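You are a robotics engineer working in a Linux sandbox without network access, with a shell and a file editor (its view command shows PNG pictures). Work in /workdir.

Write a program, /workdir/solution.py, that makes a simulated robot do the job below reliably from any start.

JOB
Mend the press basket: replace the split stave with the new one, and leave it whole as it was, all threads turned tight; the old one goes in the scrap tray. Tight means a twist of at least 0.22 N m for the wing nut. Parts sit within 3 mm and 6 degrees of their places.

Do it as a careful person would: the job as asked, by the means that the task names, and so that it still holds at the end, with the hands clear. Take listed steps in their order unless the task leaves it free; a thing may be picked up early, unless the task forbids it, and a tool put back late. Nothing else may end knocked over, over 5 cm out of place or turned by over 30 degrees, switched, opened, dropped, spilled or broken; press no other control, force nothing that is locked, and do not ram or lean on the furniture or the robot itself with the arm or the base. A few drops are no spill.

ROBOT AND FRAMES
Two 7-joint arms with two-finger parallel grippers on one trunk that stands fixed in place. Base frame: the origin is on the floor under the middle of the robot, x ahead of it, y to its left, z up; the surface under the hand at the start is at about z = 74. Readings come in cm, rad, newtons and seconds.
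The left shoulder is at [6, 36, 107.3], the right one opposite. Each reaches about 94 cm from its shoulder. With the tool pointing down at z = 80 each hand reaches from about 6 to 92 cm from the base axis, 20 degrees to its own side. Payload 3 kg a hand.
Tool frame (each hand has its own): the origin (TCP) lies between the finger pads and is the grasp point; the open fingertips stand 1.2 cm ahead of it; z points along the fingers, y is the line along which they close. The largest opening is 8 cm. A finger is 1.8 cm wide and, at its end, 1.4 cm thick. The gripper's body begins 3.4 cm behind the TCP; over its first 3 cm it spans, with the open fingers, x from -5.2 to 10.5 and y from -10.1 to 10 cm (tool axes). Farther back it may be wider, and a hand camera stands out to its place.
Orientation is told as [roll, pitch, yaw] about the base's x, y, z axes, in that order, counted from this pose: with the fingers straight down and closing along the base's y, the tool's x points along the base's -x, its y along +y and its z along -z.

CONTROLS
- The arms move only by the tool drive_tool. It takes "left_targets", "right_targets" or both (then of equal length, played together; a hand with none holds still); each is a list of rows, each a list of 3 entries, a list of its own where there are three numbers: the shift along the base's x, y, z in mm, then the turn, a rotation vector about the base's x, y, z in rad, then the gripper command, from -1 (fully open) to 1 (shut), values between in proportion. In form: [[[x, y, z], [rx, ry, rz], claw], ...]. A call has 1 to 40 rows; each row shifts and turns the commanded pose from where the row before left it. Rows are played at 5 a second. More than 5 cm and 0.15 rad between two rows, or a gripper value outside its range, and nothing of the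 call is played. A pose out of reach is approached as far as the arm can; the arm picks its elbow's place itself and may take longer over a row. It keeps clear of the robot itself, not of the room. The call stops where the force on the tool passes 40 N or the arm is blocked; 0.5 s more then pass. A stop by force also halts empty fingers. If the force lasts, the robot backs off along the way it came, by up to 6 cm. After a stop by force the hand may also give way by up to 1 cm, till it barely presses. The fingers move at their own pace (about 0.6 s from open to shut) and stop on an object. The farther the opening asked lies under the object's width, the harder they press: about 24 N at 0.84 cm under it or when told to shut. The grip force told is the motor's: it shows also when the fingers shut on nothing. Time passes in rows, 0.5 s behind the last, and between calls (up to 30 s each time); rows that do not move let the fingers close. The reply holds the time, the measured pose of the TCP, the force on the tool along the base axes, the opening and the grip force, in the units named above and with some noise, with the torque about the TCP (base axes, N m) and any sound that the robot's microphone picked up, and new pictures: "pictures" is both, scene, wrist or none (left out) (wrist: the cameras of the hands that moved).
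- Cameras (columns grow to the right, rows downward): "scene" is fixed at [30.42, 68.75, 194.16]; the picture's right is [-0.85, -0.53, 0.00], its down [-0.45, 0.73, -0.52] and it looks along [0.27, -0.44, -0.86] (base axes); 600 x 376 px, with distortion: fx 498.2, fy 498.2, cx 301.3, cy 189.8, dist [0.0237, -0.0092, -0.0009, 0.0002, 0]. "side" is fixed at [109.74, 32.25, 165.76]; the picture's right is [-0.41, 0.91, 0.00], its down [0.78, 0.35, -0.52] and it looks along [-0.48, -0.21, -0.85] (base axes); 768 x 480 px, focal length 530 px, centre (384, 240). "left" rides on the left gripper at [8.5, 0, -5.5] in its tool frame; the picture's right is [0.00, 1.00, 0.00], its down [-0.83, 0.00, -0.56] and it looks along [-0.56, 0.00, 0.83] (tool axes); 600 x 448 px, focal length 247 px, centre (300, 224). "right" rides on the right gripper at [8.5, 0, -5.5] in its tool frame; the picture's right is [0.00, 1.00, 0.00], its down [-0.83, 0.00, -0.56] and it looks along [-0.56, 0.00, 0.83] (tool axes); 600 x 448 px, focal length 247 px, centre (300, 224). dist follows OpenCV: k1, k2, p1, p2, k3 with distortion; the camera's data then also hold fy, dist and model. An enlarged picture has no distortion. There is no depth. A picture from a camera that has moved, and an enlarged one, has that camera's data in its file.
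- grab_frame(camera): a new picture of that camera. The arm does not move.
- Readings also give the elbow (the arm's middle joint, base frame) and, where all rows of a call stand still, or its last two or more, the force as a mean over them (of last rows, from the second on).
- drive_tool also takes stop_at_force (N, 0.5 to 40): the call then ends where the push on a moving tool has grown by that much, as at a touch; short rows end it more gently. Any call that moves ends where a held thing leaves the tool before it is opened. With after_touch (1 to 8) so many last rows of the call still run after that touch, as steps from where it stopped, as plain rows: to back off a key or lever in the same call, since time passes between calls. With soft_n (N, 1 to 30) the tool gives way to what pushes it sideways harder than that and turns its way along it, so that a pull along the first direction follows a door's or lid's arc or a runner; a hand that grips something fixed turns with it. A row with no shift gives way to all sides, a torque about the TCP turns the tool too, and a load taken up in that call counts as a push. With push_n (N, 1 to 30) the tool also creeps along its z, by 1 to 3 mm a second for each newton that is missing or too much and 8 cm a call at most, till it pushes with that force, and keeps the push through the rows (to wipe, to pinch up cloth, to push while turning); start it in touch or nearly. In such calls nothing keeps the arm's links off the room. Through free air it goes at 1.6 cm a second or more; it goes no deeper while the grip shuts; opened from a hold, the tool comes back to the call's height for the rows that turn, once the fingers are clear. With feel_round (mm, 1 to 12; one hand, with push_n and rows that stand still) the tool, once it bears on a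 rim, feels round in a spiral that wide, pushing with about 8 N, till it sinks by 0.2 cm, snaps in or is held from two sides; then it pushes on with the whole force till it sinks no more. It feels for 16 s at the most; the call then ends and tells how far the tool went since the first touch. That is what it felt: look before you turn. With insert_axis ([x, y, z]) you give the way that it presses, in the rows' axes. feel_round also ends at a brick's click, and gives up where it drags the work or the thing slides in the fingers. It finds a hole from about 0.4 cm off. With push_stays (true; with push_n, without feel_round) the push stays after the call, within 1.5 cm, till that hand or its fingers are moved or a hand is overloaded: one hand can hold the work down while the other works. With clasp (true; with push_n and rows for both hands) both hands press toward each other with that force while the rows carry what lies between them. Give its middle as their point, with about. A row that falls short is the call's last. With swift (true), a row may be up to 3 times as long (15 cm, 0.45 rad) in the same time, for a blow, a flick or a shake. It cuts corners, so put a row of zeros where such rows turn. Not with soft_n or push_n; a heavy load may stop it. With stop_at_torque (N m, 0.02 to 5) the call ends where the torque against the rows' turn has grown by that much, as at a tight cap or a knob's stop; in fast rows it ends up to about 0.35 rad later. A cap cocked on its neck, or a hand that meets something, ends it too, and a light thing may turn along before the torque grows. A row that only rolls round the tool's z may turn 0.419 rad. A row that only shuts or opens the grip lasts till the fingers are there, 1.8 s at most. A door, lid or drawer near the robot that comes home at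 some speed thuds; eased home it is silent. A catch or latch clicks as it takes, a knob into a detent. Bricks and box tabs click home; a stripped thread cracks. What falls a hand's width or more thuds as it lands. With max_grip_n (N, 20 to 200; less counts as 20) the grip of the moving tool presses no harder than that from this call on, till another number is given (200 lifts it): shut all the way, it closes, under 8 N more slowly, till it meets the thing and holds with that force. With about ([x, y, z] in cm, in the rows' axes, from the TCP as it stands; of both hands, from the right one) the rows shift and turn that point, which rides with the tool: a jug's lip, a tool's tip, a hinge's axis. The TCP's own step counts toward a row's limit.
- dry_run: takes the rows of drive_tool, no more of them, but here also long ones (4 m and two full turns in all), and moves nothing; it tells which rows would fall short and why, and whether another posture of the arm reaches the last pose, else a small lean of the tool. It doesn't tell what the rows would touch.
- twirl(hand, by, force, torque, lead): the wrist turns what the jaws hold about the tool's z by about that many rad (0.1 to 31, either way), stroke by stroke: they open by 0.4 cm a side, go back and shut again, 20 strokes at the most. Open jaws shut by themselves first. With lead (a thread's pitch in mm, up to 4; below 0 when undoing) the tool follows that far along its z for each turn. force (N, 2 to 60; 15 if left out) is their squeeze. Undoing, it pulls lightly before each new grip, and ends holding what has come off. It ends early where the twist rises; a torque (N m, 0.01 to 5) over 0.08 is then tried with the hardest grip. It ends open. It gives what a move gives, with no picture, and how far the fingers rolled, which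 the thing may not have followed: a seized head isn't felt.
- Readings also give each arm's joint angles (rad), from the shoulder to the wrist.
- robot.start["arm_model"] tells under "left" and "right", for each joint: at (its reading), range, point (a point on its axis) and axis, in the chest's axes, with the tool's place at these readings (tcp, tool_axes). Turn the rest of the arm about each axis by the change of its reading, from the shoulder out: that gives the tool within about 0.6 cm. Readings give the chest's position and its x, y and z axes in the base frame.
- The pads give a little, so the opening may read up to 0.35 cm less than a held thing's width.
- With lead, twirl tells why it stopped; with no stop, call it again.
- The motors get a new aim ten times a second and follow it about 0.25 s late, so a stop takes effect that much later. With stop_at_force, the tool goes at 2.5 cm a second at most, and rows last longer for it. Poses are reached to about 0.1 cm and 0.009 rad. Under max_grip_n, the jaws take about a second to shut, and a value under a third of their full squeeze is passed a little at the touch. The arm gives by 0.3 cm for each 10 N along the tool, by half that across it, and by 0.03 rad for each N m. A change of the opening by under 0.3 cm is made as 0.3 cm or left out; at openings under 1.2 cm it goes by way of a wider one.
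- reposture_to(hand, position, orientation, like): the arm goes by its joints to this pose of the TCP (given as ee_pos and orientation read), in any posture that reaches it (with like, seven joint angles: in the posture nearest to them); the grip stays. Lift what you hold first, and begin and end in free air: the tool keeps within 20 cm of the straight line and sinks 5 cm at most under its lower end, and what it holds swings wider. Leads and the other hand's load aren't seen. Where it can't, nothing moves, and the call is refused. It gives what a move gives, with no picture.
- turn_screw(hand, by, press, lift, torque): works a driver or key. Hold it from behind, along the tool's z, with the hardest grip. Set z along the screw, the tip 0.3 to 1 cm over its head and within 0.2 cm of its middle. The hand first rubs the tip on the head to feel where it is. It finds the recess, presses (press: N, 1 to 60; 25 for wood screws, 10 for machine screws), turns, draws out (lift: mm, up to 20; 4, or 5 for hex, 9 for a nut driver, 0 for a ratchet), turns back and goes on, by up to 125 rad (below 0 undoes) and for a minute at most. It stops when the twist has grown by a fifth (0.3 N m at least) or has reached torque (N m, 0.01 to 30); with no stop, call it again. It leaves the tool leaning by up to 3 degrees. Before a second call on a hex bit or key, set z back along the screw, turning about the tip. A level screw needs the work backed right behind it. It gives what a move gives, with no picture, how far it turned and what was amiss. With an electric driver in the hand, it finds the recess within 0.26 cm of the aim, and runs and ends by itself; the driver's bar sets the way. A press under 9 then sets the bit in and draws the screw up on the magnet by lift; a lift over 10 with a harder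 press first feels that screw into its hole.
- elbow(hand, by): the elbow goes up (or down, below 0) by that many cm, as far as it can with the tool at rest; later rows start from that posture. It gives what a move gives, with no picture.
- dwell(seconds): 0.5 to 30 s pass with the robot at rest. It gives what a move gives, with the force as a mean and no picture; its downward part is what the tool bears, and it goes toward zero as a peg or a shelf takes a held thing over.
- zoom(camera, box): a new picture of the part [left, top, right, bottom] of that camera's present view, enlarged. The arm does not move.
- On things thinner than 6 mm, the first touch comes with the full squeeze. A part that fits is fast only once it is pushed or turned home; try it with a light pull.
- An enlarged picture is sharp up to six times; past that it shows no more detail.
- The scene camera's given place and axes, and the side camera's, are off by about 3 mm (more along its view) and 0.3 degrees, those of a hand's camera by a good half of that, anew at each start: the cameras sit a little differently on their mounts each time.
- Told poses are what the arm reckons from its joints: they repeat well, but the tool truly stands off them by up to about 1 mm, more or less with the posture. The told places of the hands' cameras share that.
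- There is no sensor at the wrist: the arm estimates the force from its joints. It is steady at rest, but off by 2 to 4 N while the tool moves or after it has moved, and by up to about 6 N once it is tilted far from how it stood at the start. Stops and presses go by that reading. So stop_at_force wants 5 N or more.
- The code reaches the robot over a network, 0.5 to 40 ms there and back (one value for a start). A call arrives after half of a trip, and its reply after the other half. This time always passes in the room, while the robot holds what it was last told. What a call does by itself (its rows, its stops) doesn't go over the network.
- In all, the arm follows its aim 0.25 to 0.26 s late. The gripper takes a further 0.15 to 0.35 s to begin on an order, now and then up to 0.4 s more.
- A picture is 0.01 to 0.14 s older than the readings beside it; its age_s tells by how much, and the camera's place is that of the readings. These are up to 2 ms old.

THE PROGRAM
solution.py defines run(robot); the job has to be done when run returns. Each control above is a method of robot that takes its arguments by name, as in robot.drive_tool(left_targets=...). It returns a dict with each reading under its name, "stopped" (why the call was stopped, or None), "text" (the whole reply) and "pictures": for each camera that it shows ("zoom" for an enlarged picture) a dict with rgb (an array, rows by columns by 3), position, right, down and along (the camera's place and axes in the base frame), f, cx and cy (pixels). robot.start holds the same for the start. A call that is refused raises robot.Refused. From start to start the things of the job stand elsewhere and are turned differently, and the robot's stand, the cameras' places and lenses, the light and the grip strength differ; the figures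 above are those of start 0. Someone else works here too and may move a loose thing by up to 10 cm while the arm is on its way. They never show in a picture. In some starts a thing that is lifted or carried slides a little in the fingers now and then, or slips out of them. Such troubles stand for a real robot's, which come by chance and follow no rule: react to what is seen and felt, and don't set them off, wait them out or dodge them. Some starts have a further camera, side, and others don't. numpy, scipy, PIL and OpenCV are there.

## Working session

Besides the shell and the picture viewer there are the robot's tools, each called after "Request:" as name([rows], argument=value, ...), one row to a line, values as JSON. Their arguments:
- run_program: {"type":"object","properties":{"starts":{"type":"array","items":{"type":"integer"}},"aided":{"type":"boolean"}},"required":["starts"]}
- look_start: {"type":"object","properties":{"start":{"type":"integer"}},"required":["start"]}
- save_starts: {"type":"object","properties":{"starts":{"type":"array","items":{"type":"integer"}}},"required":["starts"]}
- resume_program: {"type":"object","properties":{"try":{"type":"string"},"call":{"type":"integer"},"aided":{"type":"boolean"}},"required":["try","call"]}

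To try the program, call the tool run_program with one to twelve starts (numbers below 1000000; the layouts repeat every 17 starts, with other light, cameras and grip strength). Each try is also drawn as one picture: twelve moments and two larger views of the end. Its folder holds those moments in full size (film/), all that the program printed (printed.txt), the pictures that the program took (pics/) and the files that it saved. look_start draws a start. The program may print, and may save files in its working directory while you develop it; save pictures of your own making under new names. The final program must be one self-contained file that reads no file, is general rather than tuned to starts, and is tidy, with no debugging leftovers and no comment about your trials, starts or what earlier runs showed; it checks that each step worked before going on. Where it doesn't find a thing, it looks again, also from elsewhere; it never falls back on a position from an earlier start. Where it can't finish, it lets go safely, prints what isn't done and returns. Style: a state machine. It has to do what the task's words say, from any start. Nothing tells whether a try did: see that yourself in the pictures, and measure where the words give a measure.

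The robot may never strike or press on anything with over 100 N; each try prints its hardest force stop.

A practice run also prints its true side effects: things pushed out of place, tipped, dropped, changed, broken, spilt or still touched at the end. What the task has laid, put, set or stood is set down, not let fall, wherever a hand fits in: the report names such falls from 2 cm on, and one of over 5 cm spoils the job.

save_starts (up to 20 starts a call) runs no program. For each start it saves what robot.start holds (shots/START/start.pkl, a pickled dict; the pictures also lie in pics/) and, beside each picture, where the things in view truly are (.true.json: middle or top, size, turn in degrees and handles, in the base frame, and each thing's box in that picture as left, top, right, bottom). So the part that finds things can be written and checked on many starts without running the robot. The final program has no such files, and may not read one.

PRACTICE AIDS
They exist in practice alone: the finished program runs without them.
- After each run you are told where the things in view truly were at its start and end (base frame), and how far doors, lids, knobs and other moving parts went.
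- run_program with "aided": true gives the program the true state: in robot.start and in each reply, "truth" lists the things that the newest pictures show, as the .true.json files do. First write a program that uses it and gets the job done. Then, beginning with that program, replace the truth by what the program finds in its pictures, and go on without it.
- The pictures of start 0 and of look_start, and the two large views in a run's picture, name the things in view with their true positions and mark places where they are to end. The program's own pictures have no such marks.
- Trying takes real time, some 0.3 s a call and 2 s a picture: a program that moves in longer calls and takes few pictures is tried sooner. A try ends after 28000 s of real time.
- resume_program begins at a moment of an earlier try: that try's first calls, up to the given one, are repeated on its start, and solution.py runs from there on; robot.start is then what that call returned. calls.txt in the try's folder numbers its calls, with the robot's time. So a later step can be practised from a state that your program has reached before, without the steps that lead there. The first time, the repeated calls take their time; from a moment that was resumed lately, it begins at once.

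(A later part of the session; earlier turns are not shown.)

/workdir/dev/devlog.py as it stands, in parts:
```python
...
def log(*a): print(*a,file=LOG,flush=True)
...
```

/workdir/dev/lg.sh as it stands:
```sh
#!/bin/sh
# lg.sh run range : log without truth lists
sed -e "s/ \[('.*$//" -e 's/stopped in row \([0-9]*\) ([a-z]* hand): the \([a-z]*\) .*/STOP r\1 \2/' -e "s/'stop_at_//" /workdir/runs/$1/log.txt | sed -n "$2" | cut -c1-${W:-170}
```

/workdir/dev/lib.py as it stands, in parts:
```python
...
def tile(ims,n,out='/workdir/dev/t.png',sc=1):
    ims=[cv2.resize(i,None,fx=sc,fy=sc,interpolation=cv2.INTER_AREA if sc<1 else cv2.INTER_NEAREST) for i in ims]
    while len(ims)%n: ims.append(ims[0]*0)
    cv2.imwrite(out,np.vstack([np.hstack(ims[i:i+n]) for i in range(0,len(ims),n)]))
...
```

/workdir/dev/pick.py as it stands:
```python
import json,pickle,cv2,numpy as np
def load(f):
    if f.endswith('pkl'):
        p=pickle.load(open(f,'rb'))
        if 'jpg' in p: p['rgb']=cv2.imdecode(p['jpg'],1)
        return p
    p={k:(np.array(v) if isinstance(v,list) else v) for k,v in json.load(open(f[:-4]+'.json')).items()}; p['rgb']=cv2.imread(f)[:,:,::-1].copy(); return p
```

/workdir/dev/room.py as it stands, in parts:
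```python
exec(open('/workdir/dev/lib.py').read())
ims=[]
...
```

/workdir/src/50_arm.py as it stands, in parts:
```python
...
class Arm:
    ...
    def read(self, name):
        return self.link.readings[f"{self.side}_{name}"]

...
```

Request:
run_program(starts=[124,125,126,127,128,129,130,131,132,133,134,135])

```text
start 124: the program ran to its end; ended at 1201 s after 559 calls; force stops 0; side effects: none; picture: runs/019_start124/film.png
truly, at the start (base frame, cm): juice pan middle [72.2, 3.3, 80.4], turned -121.0 degrees; new stave middle [52.3, 20.8, 79.8], turned -88.0 degrees; stave middle [66.4, 2.8, 80.0], turned -85.0 degrees; stave middle [67.8, -0.5, 80.0], turned -49.0 degrees; stave middle [70.9, -2.3, 80.0], turned -13.0 degrees; stave middle [74.4, -2.0, 80.0], turned 23.0 degrees; stave middle [77.2, 0.3, 80.0], turned 59.0 degrees; stave middle [78.0, 3.8, 80.0], turned 95.0 degrees; stave middle [76.6, 7.1, 80.0], turned 131.0 degrees; stave middle [73.5, 9.0, 80.0], turned 167.0 degrees; stave middle [69.9, 8.7, 80.0], turned -157.0 degrees; top hoop middle [72.2, 3.3, 84.6], turned -121.0 degrees; wing nut middle [76.6, 10.7, 86.6], turned -121.0 degrees; wing nut middle [67.8, -4.1, 86.6], turned -121.0 degrees; split stave middle [67.2, 6.3, 80.0], turned -121.0 degrees; basket scrap top [67.5, -25.9, 74.4], turned -105.0 degrees
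truly, at the end (base frame, cm): juice pan middle [72.2, 3.5, 80.4], turned -121.0 degrees; new stave middle [67.2, 6.5, 80.0], turned -121.0 degrees; stave middle [66.4, 2.9, 80.0], turned -85.0 degrees; stave middle [67.8, -0.3, 80.0], turned -49.0 degrees; stave middle [70.9, -2.2, 80.0], turned -13.0 degrees; stave middle [74.4, -1.8, 80.0], turned 23.0 degrees; stave middle [77.1, 0.5, 80.0], turned 59.0 degrees; stave middle [77.9, 4.0, 80.0], turned 95.0 degrees; stave middle [76.5, 7.3, 80.0], turned 131.0 degrees; stave middle [73.4, 9.1, 80.0], turned 167.0 degrees; stave middle [69.9, 8.8, 80.0], turned -157.0 degrees; top hoop middle [72.2, 3.5, 84.6], turned -121.0 degrees; wing nut middle [76.5, 10.9, 86.6], turned 32.0 degrees; wing nut middle [67.8, -3.9, 86.6], turned -156.0 degrees; split stave middle [67.6, -25.9, 75.7], turned 54.0 degrees; basket scrap top [67.5, -25.9, 74.4], turned -105.0 degrees
unscrew: the wing nut does not come off
unscrew: the wing nut does not come off
perch_nut: the wing nut slipped out of the fingers
perch_nut: the wing nut slipped out of the fingers

start 125: the program ran to its end; ended at 705 s after 316 calls; force stops 0; side effects: none; picture: runs/019_start125/film.png
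truly, at the start (base frame, cm): juice pan middle [74.3, -4.2, 80.4], turned -119.0 degrees; new stave middle [73.8, 20.8, 79.8], turned -50.0 degrees; stave middle [68.6, -4.9, 80.0], turned -83.0 degrees; stave middle [70.1, -8.1, 80.0], turned -47.0 degrees; stave middle [73.2, -9.9, 80.0], turned -11.0 degrees; stave middle [76.8, -9.4, 80.0], turned 25.0 degrees; stave middle [79.4, -7.0, 80.0], turned 61.0 degrees; stave middle [80.1, -3.4, 80.0], turned 97.0 degrees; stave middle [78.6, -0.2, 80.0], turned 133.0 degrees; stave middle [75.4, 1.5, 80.0], turned 169.0 degrees; stave middle [71.9, 1.1, 80.0], turned -155.0 degrees; top hoop middle [74.3, -4.2, 84.6], turned -119.0 degrees; wing nut middle [78.5, 3.4, 86.6], turned -119.0 degrees; wing nut middle [70.2, -11.7, 86.6], turned -119.0 degrees; split stave middle [69.3, -1.4, 80.0], turned -119.0 degrees; basket scrap top [79.6, -34.4, 74.4], turned -117.0 degrees
truly, at the end (base frame, cm): juice pan middle [74.4, -4.2, 80.4], turned -120.0 degrees; new stave middle [69.3, -1.3, 80.0], turned -120.0 degrees; stave middle [68.6, -4.8, 80.0], turned -84.0 degrees; stave middle [70.1, -8.0, 80.0], turned -48.0 degrees; stave middle [73.2, -9.8, 80.0], turned -12.0 degrees; stave middle [76.8, -9.4, 80.0], turned 24.0 degrees; stave middle [79.4, -7.0, 80.0], turned 60.0 degrees; stave middle [80.2, -3.5, 80.0], turned 96.0 degrees; stave middle [78.7, -0.3, 80.0], turned 132.0 degrees; stave middle [75.6, 1.5, 80.0], turned 168.0 degrees; stave middle [72.0, 1.1, 80.0], turned -156.0 degrees; top hoop middle [74.5, -4.2, 84.6], turned -120.0 degrees; wing nut middle [78.7, 3.3, 86.6], turned 24.0 degrees; wing nut middle [70.1, -11.6, 86.6], turned -150.0 degrees; split stave middle [77.8, -35.2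, 75.7], turned 176.0 degrees; basket scrap top [79.6, -34.4, 74.4], turned -117.0 degrees

start 126: the program ran to its end; ended at 664 s after 310 calls; force stops 0; side effects: none; picture: runs/019_start126/film.png
truly, at the start (base frame, cm): juice pan middle [62.0, 10.1, 80.4], turned -95.0 degrees; new stave middle [45.6, 29.2, 79.8], turned -81.0 degrees; stave middle [57.0, 7.2, 80.0], turned -59.0 degrees; stave middle [59.7, 4.8, 80.0], turned -23.0 degrees; stave middle [63.3, 4.5, 80.0], turned 13.0 degrees; stave middle [66.3, 6.3, 80.0], turned 49.0 degrees; stave middle [67.8, 9.6, 80.0], turned 85.0 degrees; stave middle [67.0, 13.1, 80.0], turned 121.0 degrees; stave middle [64.3, 15.5, 80.0], turned 157.0 degrees; stave middle [60.7, 15.8, 80.0], turned -167.0 degrees; stave middle [57.7, 14.0, 80.0], turned -131.0 degrees; top hoop middle [62.0, 10.1, 84.6], turned -95.0 degrees; wing nut middle [62.8, 18.7, 86.6], turned -95.0 degrees; wing nut middle [61.2, 1.6, 86.6], turned -95.0 degrees; split stave middle [56.2, 10.7, 80.0], turned -95.0 degrees; basket scrap top [60.6, -19.7, 74.4], turned -94.0 degrees
truly, at the end (base frame, cm): juice pan middle [61.9, 10.3, 80.4], turned -95.0 degrees; new stave middle [56.1, 10.7, 80.0], turned -95.0 degrees; stave middle [56.9, 7.2, 80.0], turned -59.0 degrees; stave middle [59.6, 4.9, 80.0], turned -23.0 degrees; stave middle [63.2, 4.6, 80.0], turned 13.0 degrees; stave middle [66.3, 6.5, 80.0], turned 49.0 degrees; stave middle [67.7, 9.8, 80.0], turned 85.0 degrees; stave middle [66.8, 13.3, 80.0], turned 121.0 degrees; stave middle [64.1, 15.6, 80.0], turned 157.0 degrees; stave middle [60.6, 15.9, 80.0], turned -167.0 degrees; stave middle [57.5, 14.0, 80.0], turned -131.0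 degrees; top hoop middle [61.9, 10.3, 84.6], turned -95.0 degrees; wing nut middle [62.6, 18.8, 86.6], turned -122.0 degrees; wing nut middle [61.2, 1.7, 86.6], turned 55.0 degrees; split stave middle [60.7, -19.5, 75.7], turned -6.0 degrees; basket scrap top [60.6, -19.7, 74.4], turned -94.0 degrees

start 127: the program ran to its end; ended at 673 s after 314 calls; force stops 0; side effects: none; picture: runs/019_start127/film.png
truly, at the start (base frame, cm): juice pan middle [70.9, 18.2, 80.4], turned -79.0 degrees; new stave middle [62.7, 37.9, 79.8], turned -61.0 degrees; stave middle [67.0, 13.9, 80.0], turned -43.0 degrees; stave middle [70.2, 12.4, 80.0], turned -7.0 degrees; stave middle [73.8, 13.1, 80.0], turned 29.0 degrees; stave middle [76.2, 15.7, 80.0], turned 65.0 degrees; stave middle [76.6, 19.3, 80.0], turned 101.0 degrees; stave middle [74.9, 22.4, 80.0], turned 137.0 degrees; stave middle [71.6, 23.9, 80.0], turned 173.0 degrees; stave middle [68.1, 23.2, 80.0], turned -151.0 degrees; stave middle [65.7, 20.6, 80.0], turned -115.0 degrees; top hoop middle [70.9, 18.2, 84.6], turned -79.0 degrees; wing nut middle [69.3, 26.6, 86.6], turned -79.0 degrees; wing nut middle [72.6, 9.7, 86.6], turned -79.0 degrees; split stave middle [65.2, 17.1, 80.0], turned -79.0 degrees; basket scrap top [75.9, -16.8, 74.4], turned -100.0 degrees
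truly, at the end (base frame, cm): juice pan middle [70.8, 18.2, 80.4], turned -79.0 degrees; new stave middle [65.1, 17.0, 80.0], turned -79.0 degrees; stave middle [66.9, 13.9, 80.0], turned -43.0 degrees; stave middle [70.1, 12.4, 80.0], turned -7.0 degrees; stave middle [73.7, 13.1, 80.0], turned 29.0 degrees; stave middle [76.1, 15.8, 80.0], turned 65.0 degrees; stave middle [76.5, 19.3, 80.0], turned 101.0 degrees; stave middle [74.7, 22.5, 80.0], turned 137.0 degrees; stave middle [71.5, 24.0, 80.0], turned 173.0 degrees; stave middle [68.0, 23.2, 80.0], turned -151.0 degrees; stave middle [65.5, 20.6, 80.0], turned -115.0 degrees; top hoop middle [70.9, 18.2, 84.6], turned -79.0 degrees; wing nut middle [69.1, 26.6, 86.6], turned 76.0 degrees; wing nut middle [72.5, 9.8, 86.6], turned -109.0 degrees; split stave middle [76.8, -15.7, 75.7], turned 28.0 degrees; basket scrap top [75.9, -16.8, 74.4], turned -100.0 degrees

start 128: the program ran to its end; ended at 754 s after 349 calls; force stops 0; side effects: none; picture: runs/019_start128/film.png
truly, at the start (base frame, cm): juice pan middle [65.9, 4.9, 80.4], turned -83.0 degrees; new stave middle [64.2, 22.8, 79.8], turned -113.0 degrees; stave middle [61.6, 0.9, 80.0], turned -47.0 degrees; stave middle [64.8, -0.8, 80.0], turned -11.0 degrees; stave middle [68.3, -0.4, 80.0], turned 25.0 degrees; stave middle [71.0, 2.0, 80.0], turned 61.0 degrees; stave middle [71.7, 5.5, 80.0], turned 97.0 degrees; stave middle [70.2, 8.8, 80.0], turned 133.0 degrees; stave middle [67.0, 10.6, 80.0], turned 169.0 degrees; stave middle [63.5, 10.1, 80.0], turned -155.0 degrees; stave middle [60.8, 7.7, 80.0], turned -119.0 degrees; top hoop middle [65.9, 4.9, 84.6], turned -83.0 degrees; wing nut middle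 [64.9, 13.4, 86.6], turned -83.0 degrees; wing nut middle [66.9, -3.7, 86.6], turned -83.0 degrees; split stave middle [60.1, 4.2, 80.0], turned -83.0 degrees; basket scrap top [66.4, -27.4, 74.4], turned -71.0 degrees
truly, at the end (base frame, cm): juice pan middle [65.9, 4.9, 80.4], turned -83.0 degrees; new stave middle [60.1, 4.2, 80.0], turned -83.0 degrees; stave middle [61.6, 1.0, 80.0], turned -47.0 degrees; stave middle [64.8, -0.8, 80.0], turned -11.0 degrees; stave middle [68.3, -0.3, 80.0], turned 25.0 degrees; stave middle [70.9, 2.1, 80.0], turned 61.0 degrees; stave middle [71.6, 5.6, 80.0], turned 97.0 degrees; stave middle [70.1, 8.9, 80.0], turned 133.0 degrees; stave middle [67.0, 10.6, 80.0], turned 169.0 degrees; stave middle [63.4, 10.2, 80.0], turned -155.0 degrees; stave middle [60.8, 7.7, 80.0], turned -119.0 degrees; top hoop middle [65.9, 5.0, 84.6], turned -83.0 degrees; wing nut middle [64.8, 13.5, 86.6], turned -110.0 degrees; wing nut middle [66.9, -3.6, 86.6], turned -116.0 degrees; split stave middle [67.0, -29.0, 75.7], turned -44.0 degrees; basket scrap top [66.4, -27.4, 74.4], turned -71.0 degrees
park_nut: the wing nut slipped out of the fingers

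start 129: the program ran to its end; ended at 724 s after 332 calls; force stops 0; side effects: none; picture: runs/019_start129/film.png
truly, at the start (base frame, cm): juice pan middle [69.7, 1.0, 80.4], turned -93.0 degrees; new stave middle [66.7, 27.0, 79.8], turned -114.0 degrees; stave middle [64.9, -2.1, 80.0], turned -57.0 degrees; stave middle [67.7, -4.4, 80.0], turned -21.0 degrees; stave middle [71.2, -4.6, 80.0], turned 15.0 degrees; stave middle [74.2, -2.6, 80.0], turned 51.0 degrees; stave middle [75.5, 0.7, 80.0], turned 87.0 degrees; stave middle [74.6, 4.2, 80.0], turned 123.0 degrees; stave middle [71.8, 6.5, 80.0], turned 159.0 degrees; stave middle [68.2, 6.6, 80.0], turned -165.0 degrees; stave middle [65.2, 4.7, 80.0], turned -129.0 degrees; top hoop middle [69.7, 1.0, 84.6], turned -93.0 degrees; wing nut middle [70.2, 9.6, 86.6], turned -93.0 degrees; wing nut middle [69.3, -7.5, 86.6], turned -93.0 degrees; split stave middle [63.9, 1.3, 80.0], turned -93.0 degrees; basket scrap top [74.9, -25.5, 74.4], turned -119.0 degrees
truly, at the end (base frame, cm): juice pan middle [69.7, 1.0, 80.4], turned -93.0 degrees; new stave middle [63.9, 1.3, 80.0], turned -93.0 degrees; stave middle [64.8, -2.1, 80.0], turned -57.0 degrees; stave middle [67.6, -4.4, 80.0], turned -21.0 degrees; stave middle [71.2, -4.6, 80.0], turned 15.0 degrees; stave middle [74.2, -2.6, 80.0], turned 51.0 degrees; stave middle [75.5, 0.7, 80.0], turned 87.0 degrees; stave middle [71.8, 6.4, 80.0], turned 159.0 degrees; stave middle [68.2, 6.6, 80.0], turned -165.0 degrees; stave middle [65.2, 4.7, 80.0], turned -129.0 degrees; top hoop middle [69.8, 1.0, 84.6], turned -93.0 degrees; wing nut middle [70.2, 9.6, 86.6], turned -125.0 degrees; wing nut middle [69.2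, -7.6, 86.6], turned 59.0 degrees; split stave middle [76.2, -26.2, 75.7], turned -38.0 degrees; basket scrap top [74.9, -25.5, 74.4], turned -119.0 degrees

start 130: the program ran to its end; ended at 667 s after 312 calls; force stops 0; side effects: none; picture: runs/019_start130/film.png
truly, at the start (base frame, cm): juice pan middle [60.1, 5.6, 80.4], turned -91.0 degrees; new stave middle [49.5, 26.4, 79.8], turned -59.0 degrees; stave middle [55.4, 2.3, 80.0], turned -55.0 degrees; stave middle [58.2, 0.2, 80.0], turned -19.0 degrees; stave middle [61.8, 0.1, 80.0], turned 17.0 degrees; stave middle [64.7, 2.1, 80.0], turned 53.0 degrees; stave middle [65.9, 5.5, 80.0], turned 89.0 degrees; stave middle [64.9, 8.9, 80.0], turned 125.0 degrees; stave middle [62.0, 11.1, 80.0], turned 161.0 degrees; stave middle [58.5, 11.2, 80.0], turned -163.0 degrees; stave middle [55.5, 9.1, 80.0], turned -127.0 degrees; top hoop middle [60.1, 5.6, 84.6], turned -91.0 degrees; wing nut middle [60.3, 14.2, 86.6], turned -91.0 degrees; wing nut middle [59.9, -3.0, 86.6], turned -91.0 degrees; split stave middle [54.3, 5.8, 80.0], turned -91.0 degrees; basket scrap top [73.3, -26.9, 74.4], turned -98.0 degrees
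truly, at the end (base frame, cm): juice pan middle [60.2, 5.7, 80.4], turned -91.0 degrees; new stave middle [54.3, 5.8, 80.0], turned -90.0 degrees; stave middle [55.4, 2.4, 80.0], turned -55.0 degrees; stave middle [58.3, 0.2, 80.0], turned -19.0 degrees; stave middle [61.9, 0.2, 80.0], turned 17.0 degrees; stave middle [64.8, 2.2, 80.0], turned 53.0 degrees; stave middle [62.0, 11.2, 80.0], turned 161.0 degrees; stave middle [58.4, 11.3, 80.0], turned -163.0 degrees; stave middle [55.5, 9.2, 80.0], turned -127.0 degrees; top hoop middle [60.2, 5.7, 84.6], turned -91.0 degrees; wing nut middle [60.3, 14.3, 86.6], turned -118.0 degrees; wing nut middle [60.0, -2.9, 86.6], turned -115.0 degrees; split stave middle [73.6, -25.4, 75.7], turned 62.0 degrees; basket scrap top [73.3, -26.9, 74.4], turned -98.0 degrees

start 131: the program ran to its end; ended at 693 s after 323 calls; force stops 0; side effects: none; picture: runs/019_start131/film.png
truly, at the start (base frame, cm): juice pan middle [49.2, 14.0, 80.4], turned -85.0 degrees; new stave middle [48.8, 32.9, 79.8], turned -74.0 degrees; stave middle [44.8, 10.2, 80.0], turned -49.0 degrees; stave middle [47.9, 8.3, 80.0], turned -13.0 degrees; stave middle [51.4, 8.6, 80.0], turned 23.0 degrees; stave middle [54.2, 10.9, 80.0], turned 59.0 degrees; stave middle [55.0, 14.4, 80.0], turned 95.0 degrees; stave middle [53.6, 17.7, 80.0], turned 131.0 degrees; stave middle [50.6, 19.6, 80.0], turned 167.0 degrees; stave middle [47.0, 19.3, 80.0], turned -157.0 degrees; stave middle [44.3, 17.0, 80.0], turned -121.0 degrees; top hoop middle [49.2, 14.0, 84.6], turned -85.0 degrees; wing nut middle [48.5, 22.5, 86.6], turned -85.0 degrees; wing nut middle [49.9, 5.4, 86.6], turned -85.0 degrees; split stave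 middle [43.4, 13.5, 80.0], turned -85.0 degrees; basket scrap top [46.3, -20.8, 74.4], turned -83.0 degrees
truly, at the end (base frame, cm): juice pan middle [49.0, 14.0, 80.4], turned -85.0 degrees; new stave middle [43.2, 13.5, 80.0], turned -85.0 degrees; stave middle [44.6, 10.2, 80.0], turned -50.0 degrees; stave middle [47.7, 8.3, 80.0], turned -14.0 degrees; stave middle [54.0, 10.9, 80.0], turned 59.0 degrees; stave middle [54.8, 14.4, 80.0], turned 95.0 degrees; stave middle [53.4, 17.7, 80.0], turned 131.0 degrees; stave middle [50.4, 19.6, 80.0], turned 167.0 degrees; stave middle [46.8, 19.3, 80.0], turned -157.0 degrees; stave middle [44.1, 17.0, 80.0], turned -121.0 degrees; top hoop middle [49.0, 13.9, 84.6], turned -85.0 degrees; wing nut middle [48.3, 22.5, 86.6], turned -115.0 degrees; wing nut middle [49.7, 5.4, 86.6], turned -110.0 degrees; split stave middle [46.2, -19.3, 75.7], turned 89.0 degrees; basket scrap top [46.3, -20.8, 74.4], turned -83.0 degrees

start 132: the program ran to its end; ended at 687 s after 313 calls; force stops 0; side effects: none; picture: runs/019_start132/film.png
truly, at the start (base frame, cm): juice pan middle [59.1, -1.3, 80.4], turned -92.0 degrees; new stave middle [67.9, 24.6, 79.8], turned -87.0 degrees; stave middle [54.3, -4.6, 80.0], turned -56.0 degrees; stave middle [57.1, -6.8, 80.0], turned -20.0 degrees; stave middle [60.7, -6.9, 80.0], turned 16.0 degrees; stave middle [63.7, -4.9, 80.0], turned 52.0 degrees; stave middle [64.9, -1.5, 80.0], turned 88.0 degrees; stave middle [63.9, 1.9, 80.0], turned 124.0 degrees; stave middle [61.0, 4.1, 80.0], turned 160.0 degrees; stave middle [57.4, 4.2, 80.0], turned -164.0 degrees; stave middle [54.5, 2.2, 80.0], turned -128.0 degrees; top hoop middle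 [59.1, -1.3, 84.6], turned -92.0 degrees; wing nut middle [59.3, 7.3, 86.6], turned -92.0 degrees; wing nut middle [58.8, -9.9, 86.6], turned -92.0 degrees; split stave middle [53.3, -1.2, 80.0], turned -92.0 degrees; basket scrap top [82.5, -15.3, 74.4], turned -118.0 degrees
truly, at the end (base frame, cm): juice pan middle [59.0, -1.3, 80.4], turned -92.0 degrees; new stave middle [53.2, -1.2, 80.0], turned -92.0 degrees; stave middle [54.2, -4.6, 80.0], turned -56.0 degrees; stave middle [57.1, -6.8, 80.0], turned -20.0 degrees; stave middle [60.7, -6.9, 80.0], turned 16.0 degrees; stave middle [63.6, -4.9, 80.0], turned 52.0 degrees; stave middle [64.8, -1.5, 80.0], turned 88.0 degrees; stave middle [63.8, 2.0, 80.0], turned 124.0 degrees; stave middle [61.0, 4.1, 80.0], turned 160.0 degrees; stave middle [57.4, 4.2, 80.0], turned -164.0 degrees; stave middle [54.4, 2.2, 80.0], turned -128.0 degrees; top hoop middle [59.0, -1.3, 84.6], turned -92.0 degrees; wing nut middle [59.3, 7.3, 86.6], turned 61.0 degrees; wing nut middle [58.8, -9.9, 86.6], turned 59.0 degrees; split stave middle [82.0, -16.4, 75.7], turned 79.0 degrees; basket scrap top [82.5, -15.3, 74.4], turned -118.0 degrees

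start 133: the program ran to its end; ended at 710 s after 329 calls; force stops 0; side effects: none; picture: runs/019_start133/film.png
truly, at the start (base frame, cm): juice pan middle [70.3, 7.2, 80.4], turned -75.0 degrees; new stave middle [51.2, 20.8, 79.8], turned -102.0 degrees; stave middle [66.7, 2.7, 80.0], turned -39.0 degrees; stave middle [70.1, 1.4, 80.0], turned -3.0 degrees; stave middle [73.5, 2.4, 80.0], turned 33.0 degrees; stave middle [75.7, 5.2, 80.0], turned 69.0 degrees; stave middle [75.9, 8.8, 80.0], turned 105.0 degrees; stave middle [73.9, 11.8, 80.0], turned 141.0 degrees; stave middle [70.6, 13.0, 80.0], turned 177.0 degrees; stave middle [67.1, 12.1, 80.0], turned -147.0 degrees; stave middle [64.9, 9.3, 80.0], turned -111.0 degrees; top hoop middle [70.3, 7.2, 84.6], turned -75.0 degrees; wing nut middle [68.0, 15.5, 86.6], turned -75.0 degrees; wing nut middle [72.6, -1.1, 86.6], turned -75.0 degrees; split stave middle [64.7, 5.7, 80.0], turned -75.0 degrees; basket scrap top [87.7, -22.7, 74.4], turned -72.0 degrees
truly, at the end (base frame, cm): juice pan middle [70.2, 7.2, 80.4], turned -75.0 degrees; new stave middle [64.6, 5.7, 80.0], turned -74.0 degrees; stave middle [66.6, 2.7, 80.0], turned -39.0 degrees; stave middle [69.9, 1.4, 80.0], turned -3.0 degrees; stave middle [73.4, 2.4, 80.0], turned 33.0 degrees; stave middle [75.6, 5.2, 80.0], turned 69.0 degrees; stave middle [75.8, 8.7, 80.0], turned 105.0 degrees; stave middle [73.8, 11.7, 80.0], turned 141.0 degrees; stave middle [70.5, 13.0, 80.0], turned 177.0 degrees; stave middle [67.0, 12.0, 80.0], turned -147.0 degrees; stave middle [64.8, 9.3, 80.0], turned -111.0 degrees; top hoop middle [70.2, 7.2, 84.6], turned -74.0 degrees; wing nut middle [67.9, 15.5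, 86.6], turned -104.0 degrees; wing nut middle [72.5, -1.1, 86.6], turned -104.0 degrees; split stave middle [88.6, -21.9, 75.7], turned 21.0 degrees; basket scrap top [87.7, -22.7, 74.4], turned -72.0 degrees

start 134: the program ran to its end; ended at 691 s after 317 calls; force stops 0; side effects: none; picture: runs/019_start134/film.png
truly, at the start (base frame, cm): juice pan middle [55.3, 8.1, 80.4], turned -76.0 degrees; new stave middle [61.9, 33.1, 79.8], turned -58.0 degrees; stave middle [51.6, 3.6, 80.0], turned -40.0 degrees; stave middle [54.9, 2.3, 80.0], turned -4.0 degrees; stave middle [58.4, 3.2, 80.0], turned 32.0 degrees; stave middle [60.7, 6.0, 80.0], turned 68.0 degrees; stave middle [60.9, 9.6, 80.0], turned 104.0 degrees; stave middle [59.0, 12.6, 80.0], turned 140.0 degrees; stave middle [55.7, 13.9, 80.0], turned 176.0 degrees; stave middle [52.2, 13.0, 80.0], turned -148.0 degrees; stave middle [49.9, 10.3, 80.0], turned -112.0 degrees; top hoop middle [55.3, 8.1, 84.6], turned -76.0 degrees; wing nut middle [53.2, 16.4, 86.6], turned -76.0 degrees; wing nut middle [57.5, -0.2, 86.6], turned -76.0 degrees; split stave middle [49.7, 6.7, 80.0], turned -76.0 degrees; basket scrap top [81.9, -18.1, 74.4], turned -94.0 degrees
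truly, at the end (base frame, cm): juice pan middle [55.2, 8.1, 80.4], turned -75.0 degrees; new stave middle [49.6, 6.6, 80.0], turned -75.0 degrees; stave middle [51.5, 3.6, 80.0], turned -39.0 degrees; stave middle [54.9, 2.4, 80.0], turned -3.0 degrees; stave middle [58.3, 3.3, 80.0], turned 33.0 degrees; stave middle [60.6, 6.1, 80.0], turned 69.0 degrees; stave middle [60.8, 9.6, 80.0], turned 105.0 degrees; stave middle [55.5, 13.9, 80.0], turned 177.0 degrees; stave middle [52.0, 13.0, 80.0], turned -147.0 degrees; stave middle [49.8, 10.2, 80.0], turned -111.0 degrees; top hoop middle [55.1, 8.2, 84.6], turned -75.0 degrees; wing nut middle [53.0, 16.5, 86.6], turned 78.0 degrees; wing nut middle [57.4, -0.2, 86.6], turned 76.0 degrees; basket scrap top [81.9, -18.1, 74.4], turned -94.0 degrees

start 135: the program ran to its end; ended at 709 s after 320 calls; force stops 0; side effects: none; picture: runs/019_start135/film.png
truly, at the start (base frame, cm): juice pan middle [71.4, 4.9, 80.4], turned -79.0 degrees; new stave middle [60.0, 23.8, 79.8], turned -101.0 degrees; stave middle [67.4, 0.6, 80.0], turned -43.0 degrees; stave middle [70.7, -0.9, 80.0], turned -7.0 degrees; stave middle [74.2, -0.2, 80.0], turned 29.0 degrees; stave middle [76.7, 2.4, 80.0], turned 65.0 degrees; stave middle [77.1, 6.0, 80.0], turned 101.0 degrees; stave middle [75.4, 9.1, 80.0], turned 137.0 degrees; stave middle [72.1, 10.6, 80.0], turned 173.0 degrees; stave middle [68.6, 9.9, 80.0], turned -151.0 degrees; stave middle [66.1, 7.3, 80.0], turned -115.0 degrees; top hoop middle [71.4, 4.9, 84.6], turned -79.0 degrees; wing nut middle [69.8, 13.3, 86.6], turned -79.0 degrees; wing nut middle [73.0, -3.6, 86.6], turned -79.0 degrees; split stave middle [65.7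, 3.8, 80.0], turned -79.0 degrees; basket scrap top [65.2, -31.0, 74.4], turned -81.0 degrees
truly, at the end (base frame, cm): juice pan middle [71.4, 4.9, 80.4], turned -79.0 degrees; new stave middle [65.7, 3.7, 80.0], turned -79.0 degrees; stave middle [67.5, 0.7, 80.0], turned -43.0 degrees; stave middle [70.8, -0.8, 80.0], turned -7.0 degrees; stave middle [74.3, -0.1, 80.0], turned 29.0 degrees; stave middle [76.7, 2.5, 80.0], turned 65.0 degrees; stave middle [77.1, 6.1, 80.0], turned 101.0 degrees; stave middle [75.4, 9.2, 80.0], turned 137.0 degrees; stave middle [72.1, 10.7, 80.0], turned 173.0 degrees; stave middle [68.6, 10.0, 80.0], turned -151.0 degrees; stave middle [66.2, 7.4, 80.0], turned -115.0 degrees; top hoop middle [71.4, 4.9, 84.6], turned -79.0 degrees; wing nut middle [69.8, 13.4, 86.6], turned -106.0 degrees; wing nut middle [73.1, -3.5, 86.6], turned 79.0 degrees; split stave middle [65.3, -29.6, 75.7], turned 63.0 degrees; basket scrap top [65.2, -31.0, 74.4], turned -81.0 degrees
```

```bash
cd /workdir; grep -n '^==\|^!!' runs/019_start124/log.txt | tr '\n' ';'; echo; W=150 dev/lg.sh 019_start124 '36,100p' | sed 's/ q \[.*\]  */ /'
```

```text
1:== survey;9:== unscrew;11:== calibrate;128:!! unscrew the wing nut does not come off;129:== recover;131:== unscrew;251:!! unscrew the wing nut does not come off;252:== recover;254:== unscrew;298:== park_nut;299:== park;311:== unscrew;392:== park_nut;393:== park;405:== lift_hoop;416:== park_hoop;417:== park;429:== find_split_stave;434:== pull_stave;436:== calibrate;456:== scrap_stave;468:== check_scrap;479:== set_new_stave;480:== pick_up new stave;514:== straighten_staves;541:== seat_hoop;542:== pick_up hoop;612:== check_hoop;618:== perch_nut;619:== pick_up wing nut;648:== tighten;691:== check_nut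;698:== perch_nut;699:== pick_up wing nut;705:== search_loose wing nut;726:== inspect wing nut;760:!! perch_nut the wing nut slipped out of the fingers;761:== recover;763:== perch_nut;764:== pick_up wing nut;765:== search_loose wing nut;786:== inspect wing nut;817:!! pick_up the wing nut slipped out of the fingers;818:!! perch_nut the wing nut slipped out of the fingers;819:== recover;821:== perch_nut;822:== pick_up wing nut;823:== search_loose wing nut;844:== inspect wing nut;878:== park;890:== pick_up wing nut;919:== tighten;961:== check_nut;
#23 l t 43.2 [67.87, -4.18, 91.21] [-0.003, 0.003, -1.991] F [-1.5, 1.0, -1.6] T 0.04 w 5.7 
#24 look sight f 247 []
      fit_shape sight [72.38, 3.21, 74.04] yaw -121.3 tilt 0.0 sup 0.88 n 726  0.1s
      fit_shape sight [72.38, 3.21, 74.04] yaw -121.3 tilt 0.0 sup 0.88 n 726  0.0s
#25 look sight_nut f 759 []
      best_fit measure_on_basket [67.91, -4.14, 85.5] yaw 155.4 tilt 0.0 sup 0.97 n 200  0.1s
#26 l t 44.4 [67.93, -4.09, 91.24] [0.005, 0.0, -1.998] F [-1.4, 0.0, -0.4] T 0.01 w 5.7 
#27 l t 46.7 [67.9, -4.18, 87.19] [0.005, 0.0, -1.998] F [0.8, -0.1, 0.7] T 0.19 w 5.7 {force': 9}  
#28 l t 48.5 [67.84, -4.15, 87.16] [0.002, 0.0, -1.999] F [-2.6, -0.6, 0.5] T 0.09 w 4.1 
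#29 l t 50.4 [67.74, -4.23, 87.2] [-0.004, -0.002, 0.209] F [-5.3, -1.5, 3.7] T 0.01 w 4.1 
#30 l t 55.4 [67.79, -4.21, 87.19] [0.0, 0.0, -2.932] F [-0.9, 0.9, 0.5] T 0.03 w 4.1 
#31 l t 57.7 [67.73, -4.22, 87.35] [-0.003, -0.002, 0.213] F [-3.5, -0.9, 2.1] T 0.02 w 4.1 
#32 l t 62.3 [67.77, -4.23, 87.29] [0.002, -0.002, -2.936] F [-0.5, -0.1, 0.1] T 0.07 w 4.1 
#33 l t 64.6 [67.77, -4.2, 87.41] [-0.002, -0.003, 0.211] F [-1.2, 0.5, 1.6] T 0.09 w 4.1 
#34 l t 69.2 [67.79, -4.21, 87.34] [0.002, -0.002, -2.934] F [0.5, 0.2, 0.5] T -0.06 w 4.1 
#35 l t 71.5 [67.72, -4.2, 87.48] [-0.002, -0.005, 0.215] F [-3.1, 0.2, 4.0] T -0.03 w 4.1 
#36 l t 76.5 [67.8, -4.2, 87.37] [-0.003, -0.003, -2.93] F [-0.4, -0.7, -1.3] T 0.01 w 4.1 
#37 l t 78.9 [67.73, -4.2, 87.5] [-0.004, 0.0, 0.211] F [-1.5, 0.3, 1.6] T 0.02 w 4.1 
#38 l t 83.5 [67.8, -4.21, 87.48] [0.002, 0.0, -2.934] F [-2.1, 0.3, 2.0] T 0.15 w 4.1 
#39 l t 85.8 [67.69, -4.21, 87.62] [-0.002, 0.0, 0.216] F [-3.5, 0.8, 4.0] T 0.03 w 4.1 
#40 l t 90.6 [67.83, -4.2, 87.51] [0.002, 0.0, -2.932] F [2.7, 0.5, 0.4] T 0.05 w 4.1 
#41 l t 92.9 [67.67, -4.22, 87.63] [-0.002, -0.005, 0.21] F [-2.3, 0.9, 2.8] T -0.02 w 4.1 
#42 l t 97.3 [67.72, -4.21, 87.51] [-0.002, -0.002, -2.932] F [-1.2, -1.0, -0.6] T 0.02 w 4.1 
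#43 l t 99.6 [67.76, -4.17, 87.66] [-0.003, -0.005, 0.213] F [-0.3, 1.3, 2.1] T 0.02 w 4.1 
#44 l t 104.2 [67.77, -4.18, 87.62] [0.0, -0.003, -2.932] F [-1.5, -0.5, 0.1] T -0.02 w 4.1 
#45 l t 106.5 [67.69, -4.2, 87.76] [-0.003, -0.004, 0.213] F [-1.2, 0.8, 2.0] T 0.09 w 4.1 
#46 l t 111.1 [67.75, -4.18, 87.68] [0.001, -0.002, -2.934] F [-0.8, -1.1, 0.3] T 0.04 w 4.1 
#47 l t 113.4 [67.71, -4.19, 87.8] [-0.002, -0.003, 0.211] F [-1.3, -0.1, 3.7] T 0.03 w 4.1 
#48 l t 114.3 [67.71, -4.19, 87.8] [-0.002, -0.003, 0.208] F [-0.2, -0.8, -0.6] T 0.04 w 4.1 
#49 l t 115.0 [67.71, -4.19, 87.8] [-0.002, -0.003, 0.208] F [-1.5, 0.1, 3.3] T 0.02 w 4.1 {force': 15}  
      -> nut_comes_off False  0.0s
#50 l t 119.6 [67.71, -4.17, 87.74] [0.0, -0.005, -2.932] F [-0.9, 1.2, -1.0] T 0.17 w 4.1 
#51 l t 121.9 [67.66, -4.16, 87.86] [-0.003, 0.0, 0.214] F [-3.0, 0.5, 2.0] T 0.05 w 4.1 
#52 l t 122.8 [67.66, -4.16, 87.86] [-0.004, 0.0, 0.211] F [-2.4, -0.6, -1.6] T 0.05 w 4.1 
#53 l t 123.5 [67.66, -4.16, 87.86] [-0.004, 0.0, 0.211] F [-3.7, 0.3, 1.6] T 0.04 w 4.1 {force': 15}  
      -> nut_comes_off False  0.0s
#54 l t 128.8 [67.66, -4.17, 87.76] [0.002, -0.003, -2.934] F [-0.4, 0.1, -0.4] T 0.19 w 4.1 
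#55 l t 131.1 [67.72, -4.18, 87.91] [0.002, -0.002, 0.209] F [-0.5, 0.2, 2.6] T 0.04 w 4.1 
#56 l t 132.0 [67.71, -4.16, 87.97] [0.002, -0.002, 0.209] F [0.5, -0.5, 0.0] T 0.09 w 4.1 
#57 l t 132.7 [67.71, -4.19, 87.88] [0.002, -0.002, 0.209] F [-0.1, 0.2, 2.4] T 0.1 w 4.1 {force': 15}  
      -> nut_comes_off False  0.0s
#58 l t 137.3 [67.68, -4.19, 87.84] [0.0, -0.003, -2.935] F [1.1, 0.3, -0.5] T 0.09 w 4.1 
#59 l t 139.6 [67.72, -4.14, 87.92] [-0.004, -0.002, 0.215] F [0.0, 0.4, 1.7] T 0.11 w 4.1 
#60 l t 140.5 [67.72, -4.12, 88.01] [-0.002, 0.0, 0.211] F [-0.8, 0.6, -0.5] T 0.11 w 4.1 
#61 l t 141.3 [67.74, -4.13, 87.91] [-0.003, -0.002, 0.211] F [-1.5, 0.5, 2.1] T 0.15 w 4.1 {force': 15}  
      -> nut_comes_off False  0.0s
#62 l t 146.1 [67.75, -4.15, 87.86] [0.002, -0.003, -2.93] F [-0.5, 0.7, 0.8] T 0.15 w 4.1 
#63 l t 148.4 [67.69, -4.16, 87.95] [0.002, 0.002, 0.216] F [-2.8, -0.6, 1.3] T 0.11 w 4.1 
#64 l t 149.3 [67.67, -4.16, 88.0] [0.002, 0.003, 0.211] F [-1.7, -1.9, -1.9] T -0.02 w 4.1 
#65 l t 150.0 [67.67, -4.16, 87.96] [0.002, 0.001, 0.213] F [-3.6, -1.6, 0.7] T 0.05 w 4.1 {force': 15}  
      -> nut_comes_off False  0.0s
#66 l t 154.6 [67.69, -4.15, 87.88] [0.0, -0.005, -2.932] F [-0.8, 0.3, -0.8] T 0.13 w 4.1 
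#67 l t 156.9 [67.67, -4.15, 87.95] [0.004, -0.004, 0.209] F [-0.5, 0.5, 1.6] T 0.1 w 4.1 
#68 l t 157.8 [67.65, -4.15, 88.01] [0.004, -0.002, 0.207] F [0.1, 0.7, -1.6] T 0.1 w 4.1 
#69 l t 158.6 [67.68, -4.15, 87.94] [0.004, -0.002, 0.207] F [-2.5, -1.3, 1.2] T 0.2 w 4.1 {force': 15}  
      -> nut_comes_off False  0.0s
#70 l t 163.2 [67.68, -4.15, 87.91] [0.002, 0.002, -2.932] F [0.0, 1.0, 1.7] T 0.15 w 4.1 
#71 l t 165.5 [67.72, -4.15, 87.98] [0.002, -0.006, 0.213] F [-1.3, 0.6, 2.5] T 0.08 w 4.1 
#72 l t 166.4 [67.71, -4.12, 88.03] [0.002, -0.004, 0.211] F [-0.2, 0.9, -0.3] T 0.07 w 4.1 
#73 l t 167.1 [67.72, -4.14, 87.98] [0.0, -0.006, 0.211] F [-0.4, 0.7, 2.3] T 0.05 w 4.1 {force': 15}  
      -> nut_comes_off False  0.0s
#74 l t 171.7 [67.67, -4.17, 87.88] [-0.002, -0.005, -2.932] F [-3.3, -2.3, -1.1] T -0.02 w 4.1 
#75 l t 174.0 [67.77, -4.15, 87.96] [0.003, 0.0, 0.213] F [-1.5, -0.6, 1.7] T 0.02 w 4.1 
#76 l t 174.9 [67.73, -4.13, 88.03] [0.002, 0.002, 0.211] F [-0.4, -1.0, -1.4] T 0.0 w 4.1 
#77 l t 175.6 [67.75, -4.11, 87.94] [0.002, 0.0, 0.211] F [0.3, -1.2, 0.7] T 0.03 w 4.1 {force': 15}  
```

```bash
cd /workdir && cat > dev/endpics.py <<'E'
# tiles, per start of a run, the views of check_scrap, straighten_staves and check_hoop
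exec(open('/workdir/dev/lib.py').read())
import re
ims=[]
for d in sys.argv[1:]:
    L=open(f'/workdir/runs/{d}/log.txt').read().split('\n')
    for st in ('check_scrap','straighten_staves','check_hoop'):
        i=max(k for k,l in enumerate(L) if l=='== '+st)
        n=next(int(l.split()[0][1:]) for l in L[i:] if ' look ' in l)
        im=load(glob.glob(f'/workdir/runs/{d}/pic_{n:03d}_*')[0])['rgb'][:,:,::-1].copy()
        im=cv2.resize(im,(400,299),interpolation=cv2.INTER_AREA); cv2.putText(im,d[-3:],(5,20),0,0.6,(0,255,0),2); ims.append(im)
tile(ims,3)
E
python dev/endpics.py 019_start129 019_start130 019_start131 019_start134
```

```text
(no output)
```

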